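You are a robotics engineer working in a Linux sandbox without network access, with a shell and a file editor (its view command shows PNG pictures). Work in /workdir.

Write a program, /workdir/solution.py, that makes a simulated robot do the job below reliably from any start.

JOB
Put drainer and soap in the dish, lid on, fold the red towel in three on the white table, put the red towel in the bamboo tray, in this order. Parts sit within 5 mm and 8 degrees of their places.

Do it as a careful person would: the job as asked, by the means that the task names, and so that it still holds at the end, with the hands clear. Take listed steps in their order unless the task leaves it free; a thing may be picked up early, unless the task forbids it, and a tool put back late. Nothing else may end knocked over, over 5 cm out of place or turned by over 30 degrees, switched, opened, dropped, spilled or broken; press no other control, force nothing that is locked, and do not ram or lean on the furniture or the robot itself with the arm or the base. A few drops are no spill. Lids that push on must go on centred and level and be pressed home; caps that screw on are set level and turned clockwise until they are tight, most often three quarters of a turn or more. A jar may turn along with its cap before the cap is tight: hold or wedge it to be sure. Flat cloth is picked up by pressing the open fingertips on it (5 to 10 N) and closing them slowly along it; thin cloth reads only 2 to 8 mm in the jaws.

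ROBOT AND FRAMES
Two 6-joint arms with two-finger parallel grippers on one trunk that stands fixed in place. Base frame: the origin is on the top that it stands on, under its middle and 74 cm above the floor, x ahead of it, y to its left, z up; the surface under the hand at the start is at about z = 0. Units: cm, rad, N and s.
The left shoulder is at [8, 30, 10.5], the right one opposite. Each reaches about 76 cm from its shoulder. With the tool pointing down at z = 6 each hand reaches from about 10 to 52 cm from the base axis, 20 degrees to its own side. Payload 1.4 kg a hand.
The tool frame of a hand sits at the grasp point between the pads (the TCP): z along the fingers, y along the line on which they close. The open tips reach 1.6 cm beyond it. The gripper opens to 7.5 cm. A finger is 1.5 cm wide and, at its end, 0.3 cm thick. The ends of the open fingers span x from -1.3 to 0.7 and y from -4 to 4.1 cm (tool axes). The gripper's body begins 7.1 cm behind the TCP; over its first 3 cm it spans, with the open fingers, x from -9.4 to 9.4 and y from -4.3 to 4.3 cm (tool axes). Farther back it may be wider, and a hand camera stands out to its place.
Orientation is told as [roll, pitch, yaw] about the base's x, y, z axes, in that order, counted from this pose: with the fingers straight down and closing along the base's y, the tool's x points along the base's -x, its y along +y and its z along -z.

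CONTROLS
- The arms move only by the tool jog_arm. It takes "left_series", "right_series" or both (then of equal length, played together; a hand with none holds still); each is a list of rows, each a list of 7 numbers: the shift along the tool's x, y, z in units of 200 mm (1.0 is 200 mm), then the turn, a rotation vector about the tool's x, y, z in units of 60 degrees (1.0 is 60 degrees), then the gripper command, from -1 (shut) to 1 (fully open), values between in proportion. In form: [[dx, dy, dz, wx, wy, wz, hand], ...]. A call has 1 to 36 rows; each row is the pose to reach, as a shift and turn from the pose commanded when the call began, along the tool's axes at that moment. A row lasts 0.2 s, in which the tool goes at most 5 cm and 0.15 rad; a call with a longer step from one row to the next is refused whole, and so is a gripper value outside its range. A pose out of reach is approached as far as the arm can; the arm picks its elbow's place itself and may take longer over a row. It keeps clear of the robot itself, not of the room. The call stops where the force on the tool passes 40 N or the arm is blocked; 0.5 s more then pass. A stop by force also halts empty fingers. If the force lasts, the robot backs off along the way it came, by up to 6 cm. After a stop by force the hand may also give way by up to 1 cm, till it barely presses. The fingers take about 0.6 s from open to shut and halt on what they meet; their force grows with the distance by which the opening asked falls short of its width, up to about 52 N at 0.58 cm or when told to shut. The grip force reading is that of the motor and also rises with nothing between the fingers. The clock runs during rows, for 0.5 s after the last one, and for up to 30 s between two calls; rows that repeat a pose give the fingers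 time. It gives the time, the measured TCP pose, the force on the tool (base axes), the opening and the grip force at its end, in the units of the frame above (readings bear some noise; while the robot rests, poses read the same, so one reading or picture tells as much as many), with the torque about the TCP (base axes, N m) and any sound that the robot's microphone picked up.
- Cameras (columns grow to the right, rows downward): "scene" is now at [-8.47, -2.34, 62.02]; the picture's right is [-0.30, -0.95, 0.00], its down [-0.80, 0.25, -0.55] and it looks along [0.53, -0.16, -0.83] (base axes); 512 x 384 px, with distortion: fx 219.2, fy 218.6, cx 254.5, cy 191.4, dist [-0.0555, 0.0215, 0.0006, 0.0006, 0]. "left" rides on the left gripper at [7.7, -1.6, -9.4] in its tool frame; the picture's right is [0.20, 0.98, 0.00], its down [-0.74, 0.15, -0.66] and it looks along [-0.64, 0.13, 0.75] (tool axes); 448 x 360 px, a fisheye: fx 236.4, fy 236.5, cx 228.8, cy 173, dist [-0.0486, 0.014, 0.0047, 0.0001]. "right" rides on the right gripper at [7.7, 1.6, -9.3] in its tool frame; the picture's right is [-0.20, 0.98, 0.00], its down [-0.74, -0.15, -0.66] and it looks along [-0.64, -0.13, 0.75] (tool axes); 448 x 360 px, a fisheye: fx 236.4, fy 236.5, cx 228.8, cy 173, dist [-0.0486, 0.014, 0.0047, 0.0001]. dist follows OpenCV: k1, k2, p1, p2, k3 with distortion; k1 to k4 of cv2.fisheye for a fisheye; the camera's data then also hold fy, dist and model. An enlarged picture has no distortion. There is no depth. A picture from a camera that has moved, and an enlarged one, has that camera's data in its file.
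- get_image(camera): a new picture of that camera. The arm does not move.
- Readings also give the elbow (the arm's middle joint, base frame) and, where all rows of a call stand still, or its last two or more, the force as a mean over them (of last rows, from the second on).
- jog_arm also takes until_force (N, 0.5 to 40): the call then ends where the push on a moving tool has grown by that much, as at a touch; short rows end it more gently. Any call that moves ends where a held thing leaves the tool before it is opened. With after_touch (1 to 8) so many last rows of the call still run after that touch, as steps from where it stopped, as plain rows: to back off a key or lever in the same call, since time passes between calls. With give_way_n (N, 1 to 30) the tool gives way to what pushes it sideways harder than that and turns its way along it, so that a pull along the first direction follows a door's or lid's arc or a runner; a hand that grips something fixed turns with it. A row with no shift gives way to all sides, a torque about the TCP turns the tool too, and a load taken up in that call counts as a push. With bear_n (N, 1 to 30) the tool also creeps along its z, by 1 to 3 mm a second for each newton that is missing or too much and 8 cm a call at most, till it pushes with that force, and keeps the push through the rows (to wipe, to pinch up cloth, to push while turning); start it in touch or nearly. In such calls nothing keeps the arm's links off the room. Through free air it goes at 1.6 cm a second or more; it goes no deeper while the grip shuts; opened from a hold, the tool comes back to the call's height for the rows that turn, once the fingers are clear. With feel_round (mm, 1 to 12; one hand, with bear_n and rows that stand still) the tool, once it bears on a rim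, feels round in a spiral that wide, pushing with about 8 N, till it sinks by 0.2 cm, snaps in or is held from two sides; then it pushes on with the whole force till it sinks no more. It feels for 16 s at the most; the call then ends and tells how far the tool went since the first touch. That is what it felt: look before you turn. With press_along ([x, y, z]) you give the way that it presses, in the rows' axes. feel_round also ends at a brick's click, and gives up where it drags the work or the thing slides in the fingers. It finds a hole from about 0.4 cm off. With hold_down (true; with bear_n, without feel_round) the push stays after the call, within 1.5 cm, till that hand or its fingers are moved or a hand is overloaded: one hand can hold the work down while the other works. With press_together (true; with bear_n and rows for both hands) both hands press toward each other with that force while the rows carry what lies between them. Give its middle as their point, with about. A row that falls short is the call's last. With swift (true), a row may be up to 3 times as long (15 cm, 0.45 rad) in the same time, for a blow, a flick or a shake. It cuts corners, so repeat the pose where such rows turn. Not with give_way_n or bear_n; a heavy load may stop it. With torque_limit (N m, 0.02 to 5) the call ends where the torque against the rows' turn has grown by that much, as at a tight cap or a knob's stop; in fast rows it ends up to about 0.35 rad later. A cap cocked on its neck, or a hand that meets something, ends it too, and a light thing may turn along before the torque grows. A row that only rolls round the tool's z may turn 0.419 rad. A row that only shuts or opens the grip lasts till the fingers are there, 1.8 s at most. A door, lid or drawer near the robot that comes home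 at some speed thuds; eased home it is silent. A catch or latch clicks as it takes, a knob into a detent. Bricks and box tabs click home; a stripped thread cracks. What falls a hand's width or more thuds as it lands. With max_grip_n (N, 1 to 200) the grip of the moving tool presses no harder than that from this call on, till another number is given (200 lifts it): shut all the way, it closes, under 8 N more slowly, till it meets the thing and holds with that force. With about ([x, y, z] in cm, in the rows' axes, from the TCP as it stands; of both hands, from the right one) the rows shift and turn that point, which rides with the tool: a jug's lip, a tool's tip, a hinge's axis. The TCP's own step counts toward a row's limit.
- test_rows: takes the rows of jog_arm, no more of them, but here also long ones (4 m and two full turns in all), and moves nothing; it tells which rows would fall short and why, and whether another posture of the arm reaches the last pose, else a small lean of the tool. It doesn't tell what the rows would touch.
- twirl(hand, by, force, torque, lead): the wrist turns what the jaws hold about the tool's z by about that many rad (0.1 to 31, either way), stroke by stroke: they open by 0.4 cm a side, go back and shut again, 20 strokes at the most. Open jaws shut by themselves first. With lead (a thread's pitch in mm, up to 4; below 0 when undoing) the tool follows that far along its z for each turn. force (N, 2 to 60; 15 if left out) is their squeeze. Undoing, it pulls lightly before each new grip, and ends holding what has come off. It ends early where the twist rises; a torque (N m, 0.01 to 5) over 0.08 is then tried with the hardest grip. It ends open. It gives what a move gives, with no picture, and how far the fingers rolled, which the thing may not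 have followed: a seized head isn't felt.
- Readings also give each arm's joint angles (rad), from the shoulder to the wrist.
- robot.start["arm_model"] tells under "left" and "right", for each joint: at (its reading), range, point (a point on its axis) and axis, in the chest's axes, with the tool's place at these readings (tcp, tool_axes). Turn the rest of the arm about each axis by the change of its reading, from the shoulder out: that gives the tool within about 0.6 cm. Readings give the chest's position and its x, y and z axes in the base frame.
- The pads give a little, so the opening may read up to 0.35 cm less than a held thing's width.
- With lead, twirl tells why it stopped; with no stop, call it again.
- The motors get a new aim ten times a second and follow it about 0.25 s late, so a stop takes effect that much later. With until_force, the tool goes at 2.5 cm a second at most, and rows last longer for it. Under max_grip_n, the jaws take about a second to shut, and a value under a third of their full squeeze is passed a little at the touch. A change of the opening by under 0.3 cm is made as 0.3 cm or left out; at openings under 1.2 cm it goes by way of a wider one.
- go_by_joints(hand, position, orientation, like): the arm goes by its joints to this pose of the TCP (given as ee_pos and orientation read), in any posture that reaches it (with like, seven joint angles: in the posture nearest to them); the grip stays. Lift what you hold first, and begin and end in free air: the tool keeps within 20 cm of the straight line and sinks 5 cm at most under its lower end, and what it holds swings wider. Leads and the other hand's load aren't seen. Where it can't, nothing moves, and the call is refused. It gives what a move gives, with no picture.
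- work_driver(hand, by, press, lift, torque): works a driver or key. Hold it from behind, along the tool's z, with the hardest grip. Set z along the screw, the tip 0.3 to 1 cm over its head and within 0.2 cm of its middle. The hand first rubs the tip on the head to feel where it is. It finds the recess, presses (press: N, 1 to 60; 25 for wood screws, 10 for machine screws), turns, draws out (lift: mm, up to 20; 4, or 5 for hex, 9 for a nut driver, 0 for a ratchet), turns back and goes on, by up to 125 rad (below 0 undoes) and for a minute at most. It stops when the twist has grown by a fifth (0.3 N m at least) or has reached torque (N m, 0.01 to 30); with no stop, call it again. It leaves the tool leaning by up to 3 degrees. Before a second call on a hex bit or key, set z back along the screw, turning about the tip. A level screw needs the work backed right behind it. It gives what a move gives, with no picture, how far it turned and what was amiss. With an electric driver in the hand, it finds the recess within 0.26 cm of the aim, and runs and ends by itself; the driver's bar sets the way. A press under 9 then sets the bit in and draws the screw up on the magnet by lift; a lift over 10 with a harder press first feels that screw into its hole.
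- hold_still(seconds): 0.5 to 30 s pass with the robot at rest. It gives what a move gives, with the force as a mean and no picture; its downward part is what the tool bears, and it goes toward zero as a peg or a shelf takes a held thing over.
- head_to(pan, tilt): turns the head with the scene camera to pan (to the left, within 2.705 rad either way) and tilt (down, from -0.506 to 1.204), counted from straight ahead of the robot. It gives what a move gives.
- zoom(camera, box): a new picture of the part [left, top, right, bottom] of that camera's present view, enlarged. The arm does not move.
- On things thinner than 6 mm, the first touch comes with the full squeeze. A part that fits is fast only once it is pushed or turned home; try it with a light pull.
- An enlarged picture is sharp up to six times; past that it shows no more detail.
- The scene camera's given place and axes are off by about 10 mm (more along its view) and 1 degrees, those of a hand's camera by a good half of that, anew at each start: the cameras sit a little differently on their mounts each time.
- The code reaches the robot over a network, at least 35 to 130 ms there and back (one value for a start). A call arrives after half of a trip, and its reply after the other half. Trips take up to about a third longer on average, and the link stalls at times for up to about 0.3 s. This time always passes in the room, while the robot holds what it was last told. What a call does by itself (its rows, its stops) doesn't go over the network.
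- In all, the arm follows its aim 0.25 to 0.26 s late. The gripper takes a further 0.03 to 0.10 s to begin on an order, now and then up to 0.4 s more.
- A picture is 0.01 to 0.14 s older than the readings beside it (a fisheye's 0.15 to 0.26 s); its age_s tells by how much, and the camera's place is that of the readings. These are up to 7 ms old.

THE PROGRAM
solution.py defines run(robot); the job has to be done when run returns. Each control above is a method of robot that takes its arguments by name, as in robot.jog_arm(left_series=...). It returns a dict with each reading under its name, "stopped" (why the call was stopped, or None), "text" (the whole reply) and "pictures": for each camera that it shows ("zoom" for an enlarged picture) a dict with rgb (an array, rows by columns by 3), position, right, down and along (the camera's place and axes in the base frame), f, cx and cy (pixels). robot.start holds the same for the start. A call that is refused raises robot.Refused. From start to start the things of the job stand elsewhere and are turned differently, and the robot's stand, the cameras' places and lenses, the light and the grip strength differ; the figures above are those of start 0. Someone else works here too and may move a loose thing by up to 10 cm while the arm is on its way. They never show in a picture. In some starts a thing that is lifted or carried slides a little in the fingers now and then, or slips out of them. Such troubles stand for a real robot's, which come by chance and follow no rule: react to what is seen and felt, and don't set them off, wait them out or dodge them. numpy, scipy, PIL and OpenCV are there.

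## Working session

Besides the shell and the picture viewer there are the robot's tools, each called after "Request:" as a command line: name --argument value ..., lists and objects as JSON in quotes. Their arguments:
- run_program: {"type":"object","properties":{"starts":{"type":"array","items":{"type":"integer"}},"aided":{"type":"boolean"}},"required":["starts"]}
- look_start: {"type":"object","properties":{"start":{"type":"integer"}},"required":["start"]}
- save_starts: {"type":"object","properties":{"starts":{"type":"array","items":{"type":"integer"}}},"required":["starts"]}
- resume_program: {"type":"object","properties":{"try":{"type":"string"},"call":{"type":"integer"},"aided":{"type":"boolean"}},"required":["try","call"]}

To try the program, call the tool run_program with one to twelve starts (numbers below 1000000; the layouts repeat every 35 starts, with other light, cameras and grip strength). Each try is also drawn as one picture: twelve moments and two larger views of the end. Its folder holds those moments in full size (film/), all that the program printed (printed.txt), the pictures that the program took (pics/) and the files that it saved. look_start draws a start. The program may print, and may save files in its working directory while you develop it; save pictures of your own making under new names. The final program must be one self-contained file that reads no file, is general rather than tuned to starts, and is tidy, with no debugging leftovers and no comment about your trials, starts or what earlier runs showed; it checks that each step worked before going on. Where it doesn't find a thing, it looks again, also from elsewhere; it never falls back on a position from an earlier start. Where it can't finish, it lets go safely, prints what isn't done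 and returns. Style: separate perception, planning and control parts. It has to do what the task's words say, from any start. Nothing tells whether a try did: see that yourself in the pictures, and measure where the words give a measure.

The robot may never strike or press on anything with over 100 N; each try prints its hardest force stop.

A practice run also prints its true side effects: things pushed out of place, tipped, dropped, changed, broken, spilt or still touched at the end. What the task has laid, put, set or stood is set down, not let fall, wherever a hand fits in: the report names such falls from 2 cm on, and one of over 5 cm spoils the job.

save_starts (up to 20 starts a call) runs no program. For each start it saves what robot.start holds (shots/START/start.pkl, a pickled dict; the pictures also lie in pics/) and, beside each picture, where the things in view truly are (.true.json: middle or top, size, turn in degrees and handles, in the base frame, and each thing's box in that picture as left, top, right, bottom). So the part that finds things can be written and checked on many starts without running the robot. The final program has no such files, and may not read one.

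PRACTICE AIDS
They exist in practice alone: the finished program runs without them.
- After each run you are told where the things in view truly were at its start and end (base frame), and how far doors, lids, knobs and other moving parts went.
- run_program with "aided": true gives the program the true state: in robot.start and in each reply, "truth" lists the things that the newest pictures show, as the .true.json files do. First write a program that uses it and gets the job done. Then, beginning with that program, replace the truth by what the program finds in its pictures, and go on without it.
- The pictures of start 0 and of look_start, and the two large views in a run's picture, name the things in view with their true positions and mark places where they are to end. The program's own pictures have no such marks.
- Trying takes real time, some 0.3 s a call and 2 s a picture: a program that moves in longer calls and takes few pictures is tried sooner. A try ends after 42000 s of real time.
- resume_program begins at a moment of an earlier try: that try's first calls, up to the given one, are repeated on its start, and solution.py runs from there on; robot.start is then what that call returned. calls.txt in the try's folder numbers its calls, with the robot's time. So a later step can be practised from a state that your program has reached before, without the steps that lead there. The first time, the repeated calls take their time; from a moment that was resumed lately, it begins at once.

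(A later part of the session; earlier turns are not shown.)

View /workdir/dev/t.png

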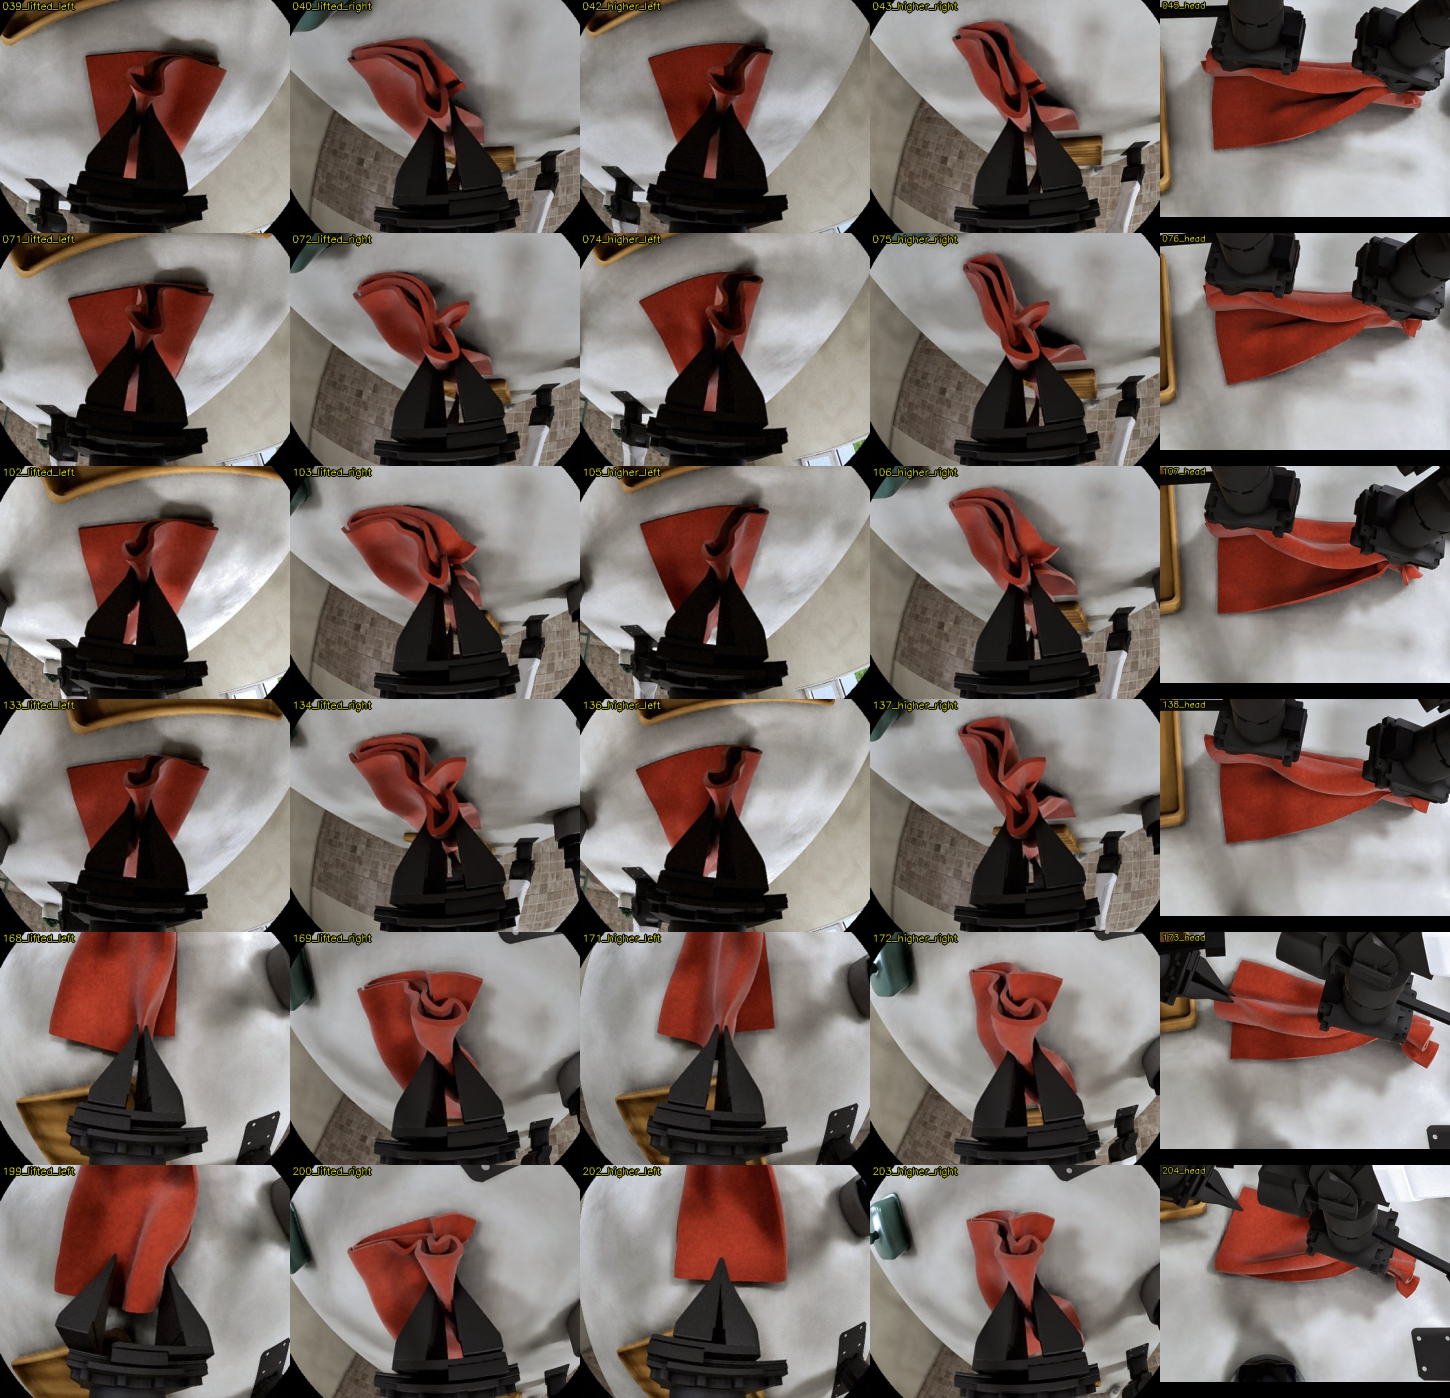

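```bash
cd /workdir; ls; wc -l dev/src/*.py
```

```text
__pycache__
dev
pics
runs
shots
solution.py
start0
    24 dev/src/10_head.py
   280 dev/src/20_geom.py
   155 dev/src/30_control.py
   291 dev/src/40_percep.py
   190 dev/src/42_things.py
   166 dev/src/44_scene.py
   165 dev/src/45_towel.py
    97 dev/src/50_plan.py
   216 dev/src/52_plan_parts.py
   363 dev/src/54_plan_towel.py
   175 dev/src/56_plan_tray.py
   321 dev/src/60_job.py
   273 dev/src/62_job_towel.py
    63 dev/src/70_run.py
  2779 total
```

```bash
cd /workdir/dev; cat src/62_job_towel.py
```

```text
# ======================================================================================================================
# The job: the towel
# ======================================================================================================================

class Sliding:
    """Slides the tray about by its rim, and back to where it stood."""

    def __init__(self, workplace):
        self.place, self.arms, self.eyes, self.scene = workplace, workplace.arms, workplace.eyes, workplace.scene
        self.home = None

    def slide(self, hand, grip, poses):
        if self.home is None:
            self.home = berth_of(poses[0])
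        note('slide', hand, grip[0], np.arccos(-grip[1][2, 2]), berth_of(poses[0]), berth_of(poses[-1]))
        self.place.travel(hand, reaching(hand, raised(compose(poses[0], grip), HOVER + 1), 0.3), OPEN)
        offset = find_rim(self.eyes.look(hand), poses[0], tip_of(grip))
        position, rot = compose(poses[0], grip)
        for height in (2.2, 0.0):
            self.arms.settle({hand: (position + offset + height * UP, rot, RIM_OPENING)}, shift=0.8)
        self.arms.set_jaws([hand], 0.0, max_grip_n=200)
        try:
            self.pull(hand, offset, poses)
        finally:
            self.arms.go({hand: self.arms.pose(hand)})
            self.arms.set_jaws([hand], RIM_OPENING)
            self.arms.go({hand: within_reach(hand, raised(self.arms.pose(hand), HOVER + 1))}, shift=1.5)

    def pull(self, hand, offset, poses):
        """Takes the tray along these poses, the held side just off the table; the readings are off by `offset`."""
        grip = compose(inverted((poses[0][0] + offset, poses[0][1])), self.arms.pose(hand))
        note('rim', self.arms.width(hand), grip[0])
        if abs(self.arms.width(hand) - RIM_WIDTH) > 0.5:
            raise Failed("the fingers did not close on the tray's rim")
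        path = [compose((pose[0] + offset + 0.5 * UP, pose[1]), grip) for pose in poses]
        played = self.arms.track({hand: [within_reach(hand, pose) for pose in path]}, shift=2.0, turn=0.07, ease=True)
        self.scene.poses[TRAY] = poses[-1]
        if not played:
            raise Failed("the tray has slipped or caught")
        self.arms.insist(hand, within_reach(hand, raised(path[-1], -0.3)))
        note('slid', self.arms.pose(hand)[0] - path[-1][0], rotation_vector(self.arms.pose(hand)[1] @ path[-1][1].T), self.arms.width(hand), self.arms.reading[hand + '_wrist_force'])
        self.arms.settle({hand: raised(path[-1], -0.5)})

    def astray(self):
        """How far the tray is from where it stood; a turn counts as much as it shifts the tray's ends."""
        if self.home is None:
            return 0.0
        change = way_to(self.scene, self.home)
        note('tray off', change[:2], np.degrees(change[2]))
        return max(distance(change, (0, 0)), abs(change[2]) * TRAY.half[0])

    def put_back(self):
        for good_enough in (1.5, 2.0, 2.5, 3.0, 3.5, 3.5, np.inf):
            self.place.survey((TRAY,))
            slide = self.astray() > good_enough and slide_to(self.scene, self.home)
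            if not slide:
                break
            with suppress(Failed):
                self.slide(*slide)
        if self.astray() > 4.0:
            raise Failed("the tray does not stand where it stood")


class Folding:
    """Spreads the towel, folds it in three and lays it in the tray."""

    def __init__(self, workplace, sliding):
        self.place, self.arms, self.eyes, self.scene = workplace, workplace.arms, workplace.eyes, workplace.scene
        self.sliding = sliding
        self.hold, self.yaw = None, 0.0  # how the hands hold the towel, and abreast of which heading
        self.dropped = []  # where they last let go of it
        self.folded = None  # once it is folded: the heading toward its lowest edge
        self.head = None  # where the head's camera saw it from
        self.doubted = False  # whether a hand's camera has just failed to find it

    def run(self):
        """Looks at the towel and does whatever it needs next, until it lies folded in the tray."""
        setbacks = 0
        for _ in range(32):
            try:
                towel = self.look()
                if self.stowed(towel):
                    return
                self.advance(towel, setbacks)
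                setbacks = 0
            except Failed as reason:
                note('failed', reason)
                setbacks += 1
                self.let_go()
        raise Failed("the towel does not lie folded in the tray")

    def stowed(self, towel):
        return self.folded is not None and towel.outside(self.scene.poses[TRAY]) < 0.15 and towel.is_stack(leeway=1.5)

    def advance(self, towel, setbacks):
        """Does the next step. After several setbacks in a row, it turns to other ways than the best one."""
        on_table = towel.outside(self.scene.poses[TRAY]) > 0.9
        if self.folded is not None and towel.is_stack() and on_table and setbacks < 5:
            return self.stow(towel)
        slide = on_table and setbacks < 2 and plan_clearing(self.scene)
        if slide:
            return self.sliding.slide(*slide)
        moves, self.folded = list(itertools.islice(self.options(towel), max(setbacks % 5, 1))), None
        if not moves:
            raise Failed("the towel's corners are out of reach")
        return self.fold(moves[-1]) if moves[-1].stroke is FOLD else self.spread(moves[-1])

    def options(self, towel):
        """Ways to go on, the best first. A towel that has been lifted before is least tangled where it hung lowest."""
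        loose = towel.corners_clear_of(self.dropped)
        yield from plan_folds(towel, self.scene)
        yield from plan_spreads(towel.likely_edges(loose), self.scene)
        yield from plan_tugs(loose, self.scene)
        yield from plan_spreads(towel.open_edges(), self.scene)
        yield from plan_tugs(towel.corners, self.scene)

    def look(self):
        self.scene.poses = {shape: self.scene.poses[shape] for shape in (TRAY, LID)}
        self.place.survey((), (TRAY, LID))
        self.scene.poses[DISH] = standing(self.scene.poses[LID][0], yaw_of(self.scene.poses[LID]))
        if len(self.scene.cloth) < 10:
            raise Failed("the towel is nowhere to be seen")
        middle = (self.scene.cloth.min(0) + self.scene.cloth.max(0)) / 2
        view = self.eyes.enlarge("scene", self.eyes.look("scene"), middle + (self.scene.cloth - middle) * 1.35)
        towel, self.head = Towel(view, middle), view.position
        keep_towel(view, towel)
        return towel

    def spread(self, move):
        self.take(move)
        self.stroke(move.site, move.stroke)
        self.release(0.0)

    def lower_edge(self, site, reach):
        marks = at_height(at_site(site, *every((-reach - 5, reach + 5), (-reach - 14, reach + 14)).T), 0.0)
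        return lower_edge(self.eyes.enlarge("scene", self.eyes.look("scene"), marks), site, reach)

    def fold(self, move):
        """Lets the hanging towel's lower edge settle on the table, then lays the rest to and fro over it."""
        self.take(move)
        edge = self.touch_down(move.site)
        self.stroke(edge, FIRST_LAYER, ZIGZAG)
        settled = self.lower_edge(edge, 3.0)
        self.stroke(edge if settled is None else settled, ZIGZAG)
        self.folded = self.yaw + np.pi
        self.release(0.5)

    def touch_down(self, site):
        """Gives the site where the lower edge lands. Tries again if it lies crooked, or badly for the next step."""
        aim = site
        for tries_left in (3, 2, 1, 0):
            self.stroke(aim, TOUCH_DOWN, FIRST_LAYER + ZIGZAG)
            edge = self.lower_edge(aim, 7.0)
            if edge is not None:
                planned, actual = cost_after_fold(self.scene, np.array([site, edge]), 0.5)
                note('touch down', planned, actual)
                if actual < planned + 3 or tries_left < 2:
                    return edge
                aim = aim + 0.6 * (site - edge)
        raise Failed("the towel's lower edge does not lie straight")

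    def stow(self, towel):
        """Lays the folded towel in the tray or, if that is out of reach, fetches it."""
        middle, along, _, width = towel.box()
        across = self.folded + wrap(along + np.pi / 2 - self.folded, np.pi)
        move, slide = plan_stow(np.array([*middle, across, width - 0.5]), self.scene)
        if slide:
            return self.sliding.slide(*slide)
        self.take(move)
        self.stroke(move.site, LAY_IN)
        self.release(0.5, 6.0)

    def take(self, move):
        """Pinches the cloth up with each hand; a hand that comes up empty tries again."""
        pinches = dict(move.pinches)
        for hand, pinch in pinches.items():
            note('pinch', hand, pinch.spot, np.arccos(-pinch.rot[2, 2]), pinch.cost)
            self.place.travel(hand, inverse(hand, *hover_pose(hand, pinch, CLOTH_HOVER)), OPEN)
        self.hold, self.yaw = move.hold, move.yaw
        for tries_left in (2, 1, 0):
            self.arms.settle({hand: (*hover_pose(hand, pinch, 3.0 + pinch.nip.rise / 2), pinch.nip.opening)
                              for hand, pinch in pinches.items()})
            pinches = {hand: self.aimed(hand, pinch) for hand, pinch in pinches.items()}
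            self.press(pinches)
            note('pressed', {hand: (tip_of(self.arms.pose(hand)) - at_height(pinch.spot, 0), self.arms.reading[hand + '_wrist_force']) for hand, pinch in pinches.items()})
            keep_hands(self.eyes, pinches, 'pressed')
            self.arms.set_jaws(pinches, 0.0)
            self.arms.follow({hand: [hover_pose(hand, pinch, height) for height in (1.0, LIFTED)]
                              for hand, pinch in pinches.items()}, shift=2.5)
            for hand in pinches:
                self.arms.check_aim(hand)
            note('lifted', {hand: self.arms.width(hand) for hand in pinches})
            keep_hands(self.eyes, pinches, 'lifted')
            pinches = {hand: pinch for hand, pinch in pinches.items()
                       if self.arms.width(hand) < (pinch.nip if tries_left else AT_EDGE).thickness}
            if not pinches:
                self.doubted = False
                return
        raise Failed("the fingers get no hold of the towel")

    def aimed(self, hand, pinch):
        """The pinch, moved to where the hand's own camera shows its place on the cloth."""
        view = self.eyes.look(hand)
        if pinch.nip is AT_STACK:
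            tip, score = find_end(view, pinch.corner)
        else:
            tip, _, score = find_corner(view, pinch.corner.tip, pinch.corner.inward, reach=3.0 + pinch.nip.rise / 3)
            note('flat', hand, tip - pinch.corner.tip)
            tip = seen_twice(tip, view.position, pinch.corner.tip, self.head, pinch.nip.rise)
        note('aimed', hand, tip - pinch.corner.tip, score)
        if score < 0.45 and not self.doubted:
            self.doubted = True
            raise Failed("the towel is not where it was seen")
        if score < 0.75:
            return pinch
        return replace(pinch, corner=replace(pinch.corner, tip=tip), spot=pinch.spot + tip - pinch.corner.tip)

    def press(self, pinches):
        """Sets the open fingers on the cloth; at a stack, the outer one slides under its edge before they press."""
        paths = {}
        for hand, pinch in pinches.items():
            above = self.arms.overshoot(hand, hover_pose(hand, pinch, pinch.nip.height + 1.2))
            touching = within_reach(hand, raised(above, -1.2))
            force = 4.0 if pinch.nip.slide else pinch.nip.press
            paths[hand] = [above, above, touching, pressing(hand, touching, force)]
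        self.arms.follow(paths, shift=1.1, max_grip_n=200)
        goals = {hand: slid_under(hand, pinch, self.arms.pose(hand))
                 for hand, pinch in pinches.items() if pinch.nip.slide}
        if goals:
            self.arms.settle(goals, shift=0.8)
            self.arms.go({hand: pressing(hand, self.arms.aim[hand], pinches[hand].nip.press) for hand in goals})

    def stroke(self, site, legs, later=()):
        """Plays the legs of a stroke at a site, in postures from which the later ones can follow."""
        paths = plan_stroke(self.hold, self.arms.aim, self.yaw, site, [*legs, *later], rigid_things(self.scene))
        if paths is None:
            raise Failed("the arms cannot lay the towel there")
        self.yaw = site[2]
        for leg in paths[:len(legs)]:
            played = self.arms.track(leg, shift=4.0, ease=True)
            keep_scene(self.eyes, site, 'leg')
            if not played or min(map(self.arms.width, leg)) < AT_EDGE.thickness:
                raise Failed("the towel has slipped or caught")

    def release(self, ahead, opening=5.0):
        """Opens the fingers while moving on by this share of the opening, so that none drags the cloth; lifts them."""
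        hands, self.hold = list(self.hold.grips), None
        if any(self.arms.opening[hand] == 0 and self.arms.width(hand) > AT_EDGE.thickness for hand in hands):
            self.dropped = [tip_of(self.arms.pose(hand)) for hand in hands]
        ways = {hand: withdrawal(hand, self.arms.aim[hand], self.yaw, ahead * opening, rigid_things(self.scene))
                for hand in hands}
        self.arms.follow({hand: [(*pose, opening) for pose in way] for hand, way in ways.items()})
        keep_hands(self.eyes, hands, 'released')

    def let_go(self):
        """After a mishap: lays down whatever the fingers still hold, as flat as it will go."""
        if self.hold is None:
            return
        if self.hold.half < 0:
            self.hold, self.yaw = self.hold.turned_round(), wrap(self.yaw + np.pi)
        for rank in RANKS:
            tips = np.array([tip_of(self.arms.pose(hand)) for hand in self.hold.grips])
            if tips[:, 2].max() < 8:
                break
            slack = replace(self.hold, half=0.4 * distance(tips[0], tips[-1]), hanging=LOOSE, landing=LOOSE)
            site = spread_sites(self.scene)[rank]
            for leg in plan_stroke(slack, self.arms.aim, self.yaw, site, SPREAD, rigid_things(self.scene)) or ():
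                self.yaw = site[2]
                if not self.arms.follow(leg, shift=4.0, ease=True):
                    break
        self.release(0.0)
```

```bash
cd /workdir/dev; cat src/54_plan_towel.py
```

```text
# ======================================================================================================================
# Planning: handling the towel
# ======================================================================================================================
# The hands work abreast along the heading of a site. A stroke is a list of legs, each played without a stop, and a leg
# is a list of marks (ahead, height) for the fingertips.

@dataclass(frozen=True)
class Nip:
    """A way of pinching an edge of the cloth, `inset` from its corner, which may stand up by as much as `rise`.

    The outer finger leans down and lands `beyond` the edge; the hand moves inward by `slide`, presses and shuts. The
    jaws then read at least `thickness`.
    """
    opening: float = 4.8
    beyond: float = 1.0
    lean: float = 0.09
    inset: float = 0.0
    rise: float = 0.0
    slide: float = 0.0
    press: float = 10.0
    thickness: float = 0.15

    @property
    def depth(self):
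        return self.opening / 2 - self.beyond

    @property
    def height(self):
        return self.opening / 2 * np.sin(self.lean)


AT_CORNER = Nip(beyond=1.1, inset=2.0, rise=4.0)
AT_EDGE = Nip(inset=1.6)
AT_STACK = Nip(opening=7.0, beyond=1.0, lean=0.2, slide=1.8, press=5.0, thickness=0.75)
SPREAD_HALF, FOLD_HALF = WIDTH / 2 - AT_CORNER.inset + 1.1, WIDTH / 2 - AT_EDGE.inset - 0.2
CARRY_HALF = -11.5
LIFTED, CLOTH_HOVER = 4.0, 6.5

SPREAD = [[(-6, 38)], [(3, 47.5)], [(-2, 42.5), (-13, 36.5), (-26, 23), (-23, 5)]]
TOUCH_DOWN = [[(-2, 46.5)], [(1.5, 43), (9.5, 38.5), (15, 36)]]
FIRST_LAYER = [[(14.2, 30.5)]]
ZIGZAG = [[(10.2, 28.8), (-3.9, 14.8)], [(1.8, 14.0), (6.1, 12.1), (9.4, 8.9), (11.7, 3.1)]]
FOLD = TOUCH_DOWN + FIRST_LAYER + ZIGZAG
LAY_IN = [[(-7, 20)], [(-7, 13), (-2.5, 9), (2, 5.6), (3.5, 4)]]
TUG = [[(-8, 38)], [(4, 51)], [(-1, 45), (-26, 15), (-27, 5)]]
SPREAD_ENDS = [SPREAD[1][0], *SPREAD[2][-2:]]

FLIPS, TILTS = np.array([-np.pi / 2, np.pi / 2]), np.arange(-0.7, 0.71, 0.1)
SITES = every(range(10, 62, 2), range(-30, 42, 2), np.radians(range(-70, 71, 10)))
RANKS = [0, 3, 10, 30, 60]  # which of the sites, sorted by cost, are worked out in full
SWINGS = every(np.arange(-2.04, 2.1, 0.12), np.arange(-0.9, 0.91, 0.15), np.arange(-0.8, 0.81, 0.2))
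SWUNG = turn_about(2, SWINGS[:, 2]) @ turn_about(0, SWINGS[:, 1]) @ turn_about(1, SWINGS[:, 0])
FEW_SWINGS = np.all(np.abs(wrap(SWINGS, np.array([0.36, 0.3, 0.4]))) < 0.01, 1) & (np.abs(SWINGS[:, 1:]).max(1) < 0.7)
# The cost of swinging the tool about the held edge, about the line of travel and about the vertical.
LOOSE, HANGING = np.array([0.01, 0.1, 0.1]), np.array([0.01, 0.6, 0.3])
LANDING, REACHING = np.array([3.0, 5.0, 5.0]), np.array([0.6, 5.0, 5.0])


@dataclass
class Pinch:
    """Where a hand takes the cloth, and the tool's orientation: as it is there, and as it is to be in a site's axes."""
    corner: Corner
    spot: np.ndarray
    outward: float
    rot: np.ndarray
    grip: np.ndarray
    nip: Nip
    cost: float


@dataclass
class Hold:
    """Cloth in the hands: each tool's orientation in a site's axes, and how far to the site's left the left hand is.

    The rest tells how freely the tools may swing on the way and at its end, and how far they may twist the held edge.
    """
    grips: dict
    half: float
    hanging: np.ndarray
    landing: np.ndarray
    most_twist: float = np.inf

    def turned_round(self):
        """The same hold, told for a site that heads the other way."""
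        grips = {hand: turn_about(2, np.pi) @ grip for hand, grip in self.grips.items()}
        return replace(self, grips=grips, half=-self.half)


def rigid_things(scene, without=()):
    return Obstacles(replace(scene, cloth=np.zeros((0, 3))), without)


def pinch_costs(hand, spots, outward, nip, obstacles):
    """For places and the headings of the outer finger: the tool's possible orientations, and how awkward each is."""
    flips, tilts = every(FLIPS, TILTS).T
    rots = (turn_about(2, outward) @ turn_about(1, nip.lean))[..., None, :, :] @ tool_axes(flips, tilts)
    tcps = tcp_for(at_height(spots, nip.height)[..., None, :], rots)
    gaps = obstacles.clearance(hand, (tcps, rots), nip.opening)
    allowed = gaps > 0.8
    for step in (2.5 * UP, at_height(-nip.slide * direction(outward), 0.0)[..., None, :]):
        allowed &= pose_room(hand, tcps + step, rots) > 0.03
    cost = 0.5 * np.abs(tilts) + 2 * tilts ** 2 + 0.5 * hinge(2.5 - gaps)
    cost += 3 * hinge(0.25 - pose_room(hand, tcps, rots))
    for farther in (1.0, 2.2):
        cost += 0.3 * falls_short(hand, (tcps, rots), farther, 2.0)
    return rots, np.where(allowed, cost, np.inf)


def strain(hand, sites, marks, half, grips, stiffness):
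    """For each site, how far the tool has to swing from its grip to get to these marks."""
    rots = turn_about(2, sites[:, 2])[:, None] @ SWUNG[FEW_SWINGS] @ grips[..., None, :, :]
    total = 0.0
    for ahead, height in marks:
        tips = at_height(at_site(sites, ahead, SIDE[hand] * half), height)
        room = pose_room(hand, tcp_for(tips[:, None], rots), rots)
        total += (SWINGS[FEW_SWINGS] ** 2 @ stiffness + 2 * hinge(0.25 - room) + 20 * (room < 0.08)).min(1)
        total += sum(0.15 * hinge(19 - distance(tips, arm_base(either))) for either in HANDS)
    return total


def steer(hand, start, tips, yaws, hold, obstacles, others):
    """Poses along a path of the fingertips that keep the arm in reach and clear, and that turn smoothly; or None."""
    layers, last, total = [], inverse(hand, *start)[None], np.zeros(1)
    last_turn = Rotation.from_matrix(start[1]).as_quat()[None]
    stiffness, allowed = [hold.hanging] * (len(tips) - 1) + [hold.landing], np.hypot(*SWINGS[:, 1:].T) < hold.most_twist
    for tip, yaw, weights, other in zip(tips, yaws, stiffness, others):
        options, cost = turn_about(2, yaw) @ SWUNG[allowed] @ hold.grips[hand], SWINGS[allowed] ** 2 @ weights
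        joints = inverse(hand, tcp_for(tip, options), options)
        keep = np.flatnonzero(joint_room(joints) > 0.08)
        keep = keep[np.argsort(cost[keep])[:500]]
        centres, radii = spheres = arm_spheres(hand, joints[keep])
        gaps = [own_gap(spheres) - 1.5, sphere_gap(spheres, other) - 2.5, (centres[:, 9:-6, 2] - radii[9:-6]).min(-1),
                obstacles.gap(centres[:, 9:-6], radii[9:-6])]
        cost[keep] += 0.04 * hinge(3 - gaps[-1])
        keep = keep[np.min(gaps, 0) > 1.0]
        if not len(keep):
            return None
        turn = Rotation.from_matrix(options[keep]).as_quat()
        through = total + (2 * np.arccos(np.clip(np.abs(turn @ last_turn.T), 0, 1))) ** 2
        through[np.abs(joints[keep, None] - last).max(-1) > 1.3] = np.inf
        total, last, last_turn = through.min(1) + cost[keep], joints[keep], turn
        layers.append((options[keep], through.argmin(1)))
    pick, chosen = total.argmin(), []
    for options, came_from in reversed(layers):
        chosen.append(options[pick])
        pick = came_from[pick]
    return [(tcp_for(tip, rot), rot) for tip, rot in zip(tips, reversed(chosen))] if np.isfinite(total.min()) else None


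def plan_stroke(hold, poses, yaw, site, stroke, obstacles):
    """For each leg of a stroke, the paths of the hands, which start at these poses and with this heading; or None."""
    tips = np.array([tip_of(poses[hand]) for hand in hold.grips])
    last = np.array([*tips.mean(0)[:2], yaw, np.sign(hold.half) * distance(tips[0], tips[-1]) / 2, tips[:, 2].max()])
    legs = []
    for marks in stroke:
        stations = [last] + [np.array([*at_site(site, ahead, 0), site[2], hold.half, z]) for ahead, z in marks]
        change = stations[1] - last
        if change[4] > 12:
            stations.insert(1, last + change * [0.3, 0.3, 0.4, 0.4, max(0.42, 13 / change[4])])
        steps = np.linalg.norm(np.diff(stations, axis=0) * [1, 1, 14, 1, 1], axis=1)
        legs.append(resample(stations, (steps / 4).astype(int) + 1))
        last = stations[-1]
    stations, paths = np.concatenate(legs), {}
    for hand in hold.grips:
        other = other_hand(hand)
        if other in paths:
            others = [arm_spheres(other, inverse(other, *pose)) for pose in paths[other]]
        else:
            joints = OUT_OF_THE_WAY if other in hold.grips else inverse(other, *poses[other])
            others = [arm_spheres(other, joints)] * len(stations)
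        tips = at_height(at_site(stations, 0, SIDE[hand] * stations[:, 3]), stations[:, 4])
        paths[hand] = steer(hand, poses[hand], tips, stations[:, 2], hold, obstacles, others)
        if paths[hand] is None:
            return None
    ends = np.cumsum([0] + [len(leg) for leg in legs])
    return [{hand: path[first:last] for hand, path in paths.items()} for first, last in zip(ends, ends[1:])]


def floor_room(scene, sites, near, far, only=None):
    """For each site, the free table round a towel that lies from `near` to `far`; or only its gap to one thing."""
    ahead, across = every(np.linspace(near, far, 4), np.linspace(-WIDTH / 2, WIDTH / 2, 6)).T
    points = at_site(sites[:, None], ahead, across)
    obstacles = rigid_things(scene, [shape for shape in scene.poses if only and shape is not only])
    room = obstacles.gap(at_height(points, -20.0), np.zeros(len(ahead)))
    return room if only else np.minimum(room, np.minimum(body_gap(points), table_margin(scene.table, points)).min(-1))


def reach_guess(sites, marks):
    """A quick measure of how far sites are out of both arms' easy reach."""
    reaches = np.array([distance(at_site(sites, ahead, SIDE[hand] * FOLD_HALF), arm_base(hand))
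                        for hand in HANDS for ahead in marks])
    return 0.1 * hinge(reaches - 48).max(0) + hinge(reaches - 60).max(0) + 0.3 * hinge(19 - reaches).max(0)


def spread_sites(scene):
    """Sites for spreading the towel with its far edge there, the best first."""
    cost = reach_guess(SITES, (0, -24)) + 0.3 * SITES[:, 2] ** 2 + (distance(SITES, (48, 0)) / 30) ** 2
    sites, cost = SITES[cost < 4], cost[cost < 4]
    room = floor_room(scene, sites, -12, 3)
    cost += 0.2 * hinge(3 - room) + 0.6 * hinge(1 - room) + 0.1 * hinge(-floor_room(scene, sites, -30, -12))
    room = floor_room(scene, sites, -32, -12, DISH)
    cost += 0.3 * hinge(1.5 - room) + hinge(-1 - room) + 0.15 * hinge(1 - floor_room(scene, sites, 3, 8, DISH))
    sites, cost = sites[np.argsort(cost)[:250]], np.sort(cost)[:250]
    for hand in HANDS:
        for ahead in (-3, 0, 3):
            spots = at_site(sites, ahead - AT_EDGE.depth, SIDE[hand] * FOLD_HALF)
            cost += np.minimum(pinch_costs(hand, spots, sites[:, 2], AT_EDGE, rigid_things(scene))[1].min(-1), 5) / 3
        cost += strain(hand, sites, SPREAD_ENDS, SPREAD_HALF, tool_axes(0.0), LOOSE)
    note('spread site', sites[cost.argmin()], cost.min())
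    return sites[np.argsort(cost)]


def fold_sites(scene, grips, near):
    """Sites for folding the towel with its lowest edge there, the best first."""
    cost = reach_guess(SITES, (13, -3)) + 0.3 * SITES[:, 2] ** 2 + (distance(SITES, near) / 30) ** 2
    cost += 5 * hinge(np.abs(wrap(SITES[:, 2] - heading(SITES[:, :2] + (8, 0)))) - 1.0)
    sites, cost = SITES[cost < 4], cost[cost < 4]
    room = floor_room(scene, sites, -2, 18)
    cost += 0.25 * hinge(3 - room) + hinge(1 - room) + 0.2 * hinge(-floor_room(scene, sites, -6, -2))
    sites, cost = sites[np.argsort(cost)[:1800:3]], np.sort(cost)[:1800:3]
    cost += np.minimum(cost_after_fold(scene, sites, 1.5), 12) / 2
    sites, cost = sites[np.argsort(cost)[:250]], np.sort(cost)[:250]
    for hand, grip in grips.items():
        cost += strain(hand, sites, [TOUCH_DOWN[0][0], (17, 35), (-5, 13)], FOLD_HALF, grip, HANGING)
        cost += strain(hand, sites, [(10, 2.6), (14, 2.6)], FOLD_HALF, grip, LANDING) / 2
    note('fold site', sites[cost.argmin()], cost.min())
    return sites[np.argsort(cost)]


def hover_pose(hand, pinch, height):
    joints = reaching(hand, (tcp_for(at_height(pinch.spot, height), pinch.rot), pinch.rot), 0.5)
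    if joints is None:
        raise Failed(f"the {hand} hand cannot reach the towel")
    return forward(hand, joints)


def slid_under(hand, pinch, touching):
    """The pose in which the outer finger, which touches the table, has slid inward."""
    goal = hover_pose(hand, replace(pinch, spot=pinch.spot - pinch.nip.slide * direction(pinch.outward)), 0.0)
    now, then = (fingertips(pose, pinch.nip.opening)[:, 2].min() for pose in (touching, goal))
    return raised(goal, now - then)


def withdrawal(hand, pose, yaw, onward, obstacles):
    """A hand's way out of the cloth.

    It goes onward while the fingers open, the lower one keeping its height, then back and up, as steeply as it takes to
    keep clear of things.
    """
    def way_back(rise):
        return [within_reach(hand, (position + step + by * unit(rise * UP - rot[:, 2]), rot)) for by in (2.4, 4.8, 7)]

    def room(way):
        return np.minimum(obstacles.clearance(hand, map(np.array, zip(*way)), 0.0, room=0.0), 2.0).sum()

    position, rot = pose
    step = onward * rot[:, 1] * np.sign(rot[:2, 1] @ direction(yaw))
    step[2] = hinge(-step[2])
    opening = [within_reach(hand, (position + share * step, rot)) for share in (0.1, 0.45, 0.8, 1, 1, 1)]
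    return opening + max(map(way_back, (0.3, 0.8, 2.0, 20.0)), key=room)


def ranked_pinches(hand, corner, side, nip, obstacles, askew=np.zeros(1), later=lambda grips: 0.0):
    """Ways to take an edge at its left (side 1) or right (-1) end, seen from within, or between (0); the best first.

    The fingers may be turned toward the corner by the angles `askew`; `later` tells the cost of going on with a grip.
    """
    outward = corner.inward + np.pi - side * np.pi / 4
    spot = at_site(np.append(corner.tip, outward), -nip.depth, -side * nip.inset)
    rots, costs = pinch_costs(hand, spot, outward + side * askew, nip, obstacles)
    grips = turn_about(2, np.pi * (side == -SIDE[hand])) @ turn_about(1, -nip.lean) @ turn_about(2, -outward) @ rots
    rots, grips, costs = rots.reshape(-1, 3, 3), grips.reshape(-1, 3, 3), (costs + 1.5 * askew[:, None] ** 2).ravel()
    costs += later(grips)
    return [Pinch(corner, spot, outward, rots[k], grips[k], nip, costs[k])
            for k in np.argsort(costs)[:70] if np.isfinite(costs[k])]


def best_pair(lefts, rights):
    """The best pinches of both hands with which the arms keep clear of each other, or None."""
    if not lefts or not rights:
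        return None
    left, right = (arm_spheres(hand, [inverse(hand, *hover_pose(hand, pinch, 2.0)) for pinch in pinches], OPEN)
                   for hand, pinches in zip(HANDS, (lefts, rights)))
    gaps = sphere_gap((left[0][:, None], left[1]), right)
    costs = np.add.outer(*([pinch.cost for pinch in pinches] for pinches in (lefts, rights))) + 0.8 * hinge(4.5 - gaps)
    first, second = np.unravel_index(np.where(gaps > 2.5, costs, np.inf).argmin(), gaps.shape)
    return dict(left=lefts[first], right=rights[second]) if gaps.max() > 2.5 else None


@dataclass
class Move:
    """The hands, abreast of heading `yaw`, take the towel by these pinches and lay it down at a site by a stroke."""
    pinches: dict
    yaw: float
    hold: Hold
    site: np.ndarray
    stroke: list


def first_workable(scene, pinches, yaw, hold, sites, stroke):
    """Yields the move to the first of these sites that the arms can get to, if there is one."""
    poses = {hand: hover_pose(hand, pinches[hand], LIFTED) if hand in pinches else forward(hand, PARKED)
             for hand in HANDS}
    for site in sites:
        if plan_stroke(hold, poses, yaw, site, stroke, rigid_things(scene)):
            yield Move(pinches, yaw, hold, site, stroke)
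            return


def grips_of(pinches):
    return {hand: pinch.grip for hand, pinch in pinches.items()}


def corner_pinches(hand, corner, side, site, obstacles):
    """Ways to take a corner from which the hand can go on to spread the towel at this site."""
    def later(grips):
        return strain(hand, site[None], SPREAD_ENDS, SPREAD_HALF, grips, LOOSE)

    return ranked_pinches(hand, corner, side, AT_CORNER, obstacles, np.radians([-15, 0, 15, 30, 45]), later)


def abreast(pinches):
    return site_between(*(pinches[hand].spot for hand in HANDS))[2]


def plan_spreads(edges, scene):
    """Yields moves that lift the towel by both ends of one of these edges and lay it down with its other end flat."""
    def awkwardness(pair):
        return sum(pinch.cost for pinch in pair.values()) + 2 * abs(abreast(pair) - sites[0, 2] - 0.2)

    sites, obstacles = spread_sites(scene)[RANKS], rigid_things(scene)
    for first, second in edges[:3]:
        pairs = [best_pair(*(corner_pinches(hand, *end, sites[0], obstacles) for hand, end in zip(HANDS, ends)))
                 for ends in itertools.permutations([(first, -1), (second, 1)])]
        for pinches in sorted(filter(None, pairs), key=awkwardness):
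            hold = Hold(grips_of(pinches), SPREAD_HALF, LOOSE, LOOSE)
            yield from first_workable(scene, pinches, abreast(pinches), hold, sites, SPREAD)


def plan_tugs(corners, scene):
    """Yields moves that lift the towel by one of these corners and draw it out, so that it comes to lie anew."""
    sites, obstacles = spread_sites(scene)[RANKS[::2]], rigid_things(scene)
    options = [(hand, pinch) for corner in corners for hand in HANDS for side in (-1, 1)
               for pinch in corner_pinches(hand, corner, side, sites[0], obstacles)[:1]]
    for hand, pinch in sorted(options, key=lambda option: option[1].cost - 3 * option[1].corner.quality)[:4]:
        hold = Hold({hand: pinch.grip}, 0.0, LOOSE, LOOSE)
        yield from first_workable(scene, {hand: pinch}, sites[0, 2], hold, sites, TUG)


def plan_folds(towel, scene):
    """Yields moves that lift the towel by a short edge that lies open and lay it down in three layers."""
    for right, left in towel.open_edges():
        edge = site_between(left.tip, right.tip)
        corners = replace(left, inward=edge[2] - 0.75 * np.pi), replace(right, inward=edge[2] + 0.75 * np.pi)
        options = [ranked_pinches(hand, corner, SIDE[hand], AT_EDGE, rigid_things(scene))
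                   for hand, corner in zip(HANDS, corners)]
        pinches = abs(edge[2]) < 1.5 and best_pair(*options)
        if pinches:
            hold = Hold(grips_of(pinches), FOLD_HALF, HANGING, LANDING)
            sites = fold_sites(scene, hold.grips, at_site(edge, -22, 0))[RANKS]
            yield from first_workable(scene, pinches, edge[2], hold, sites, FOLD)
```

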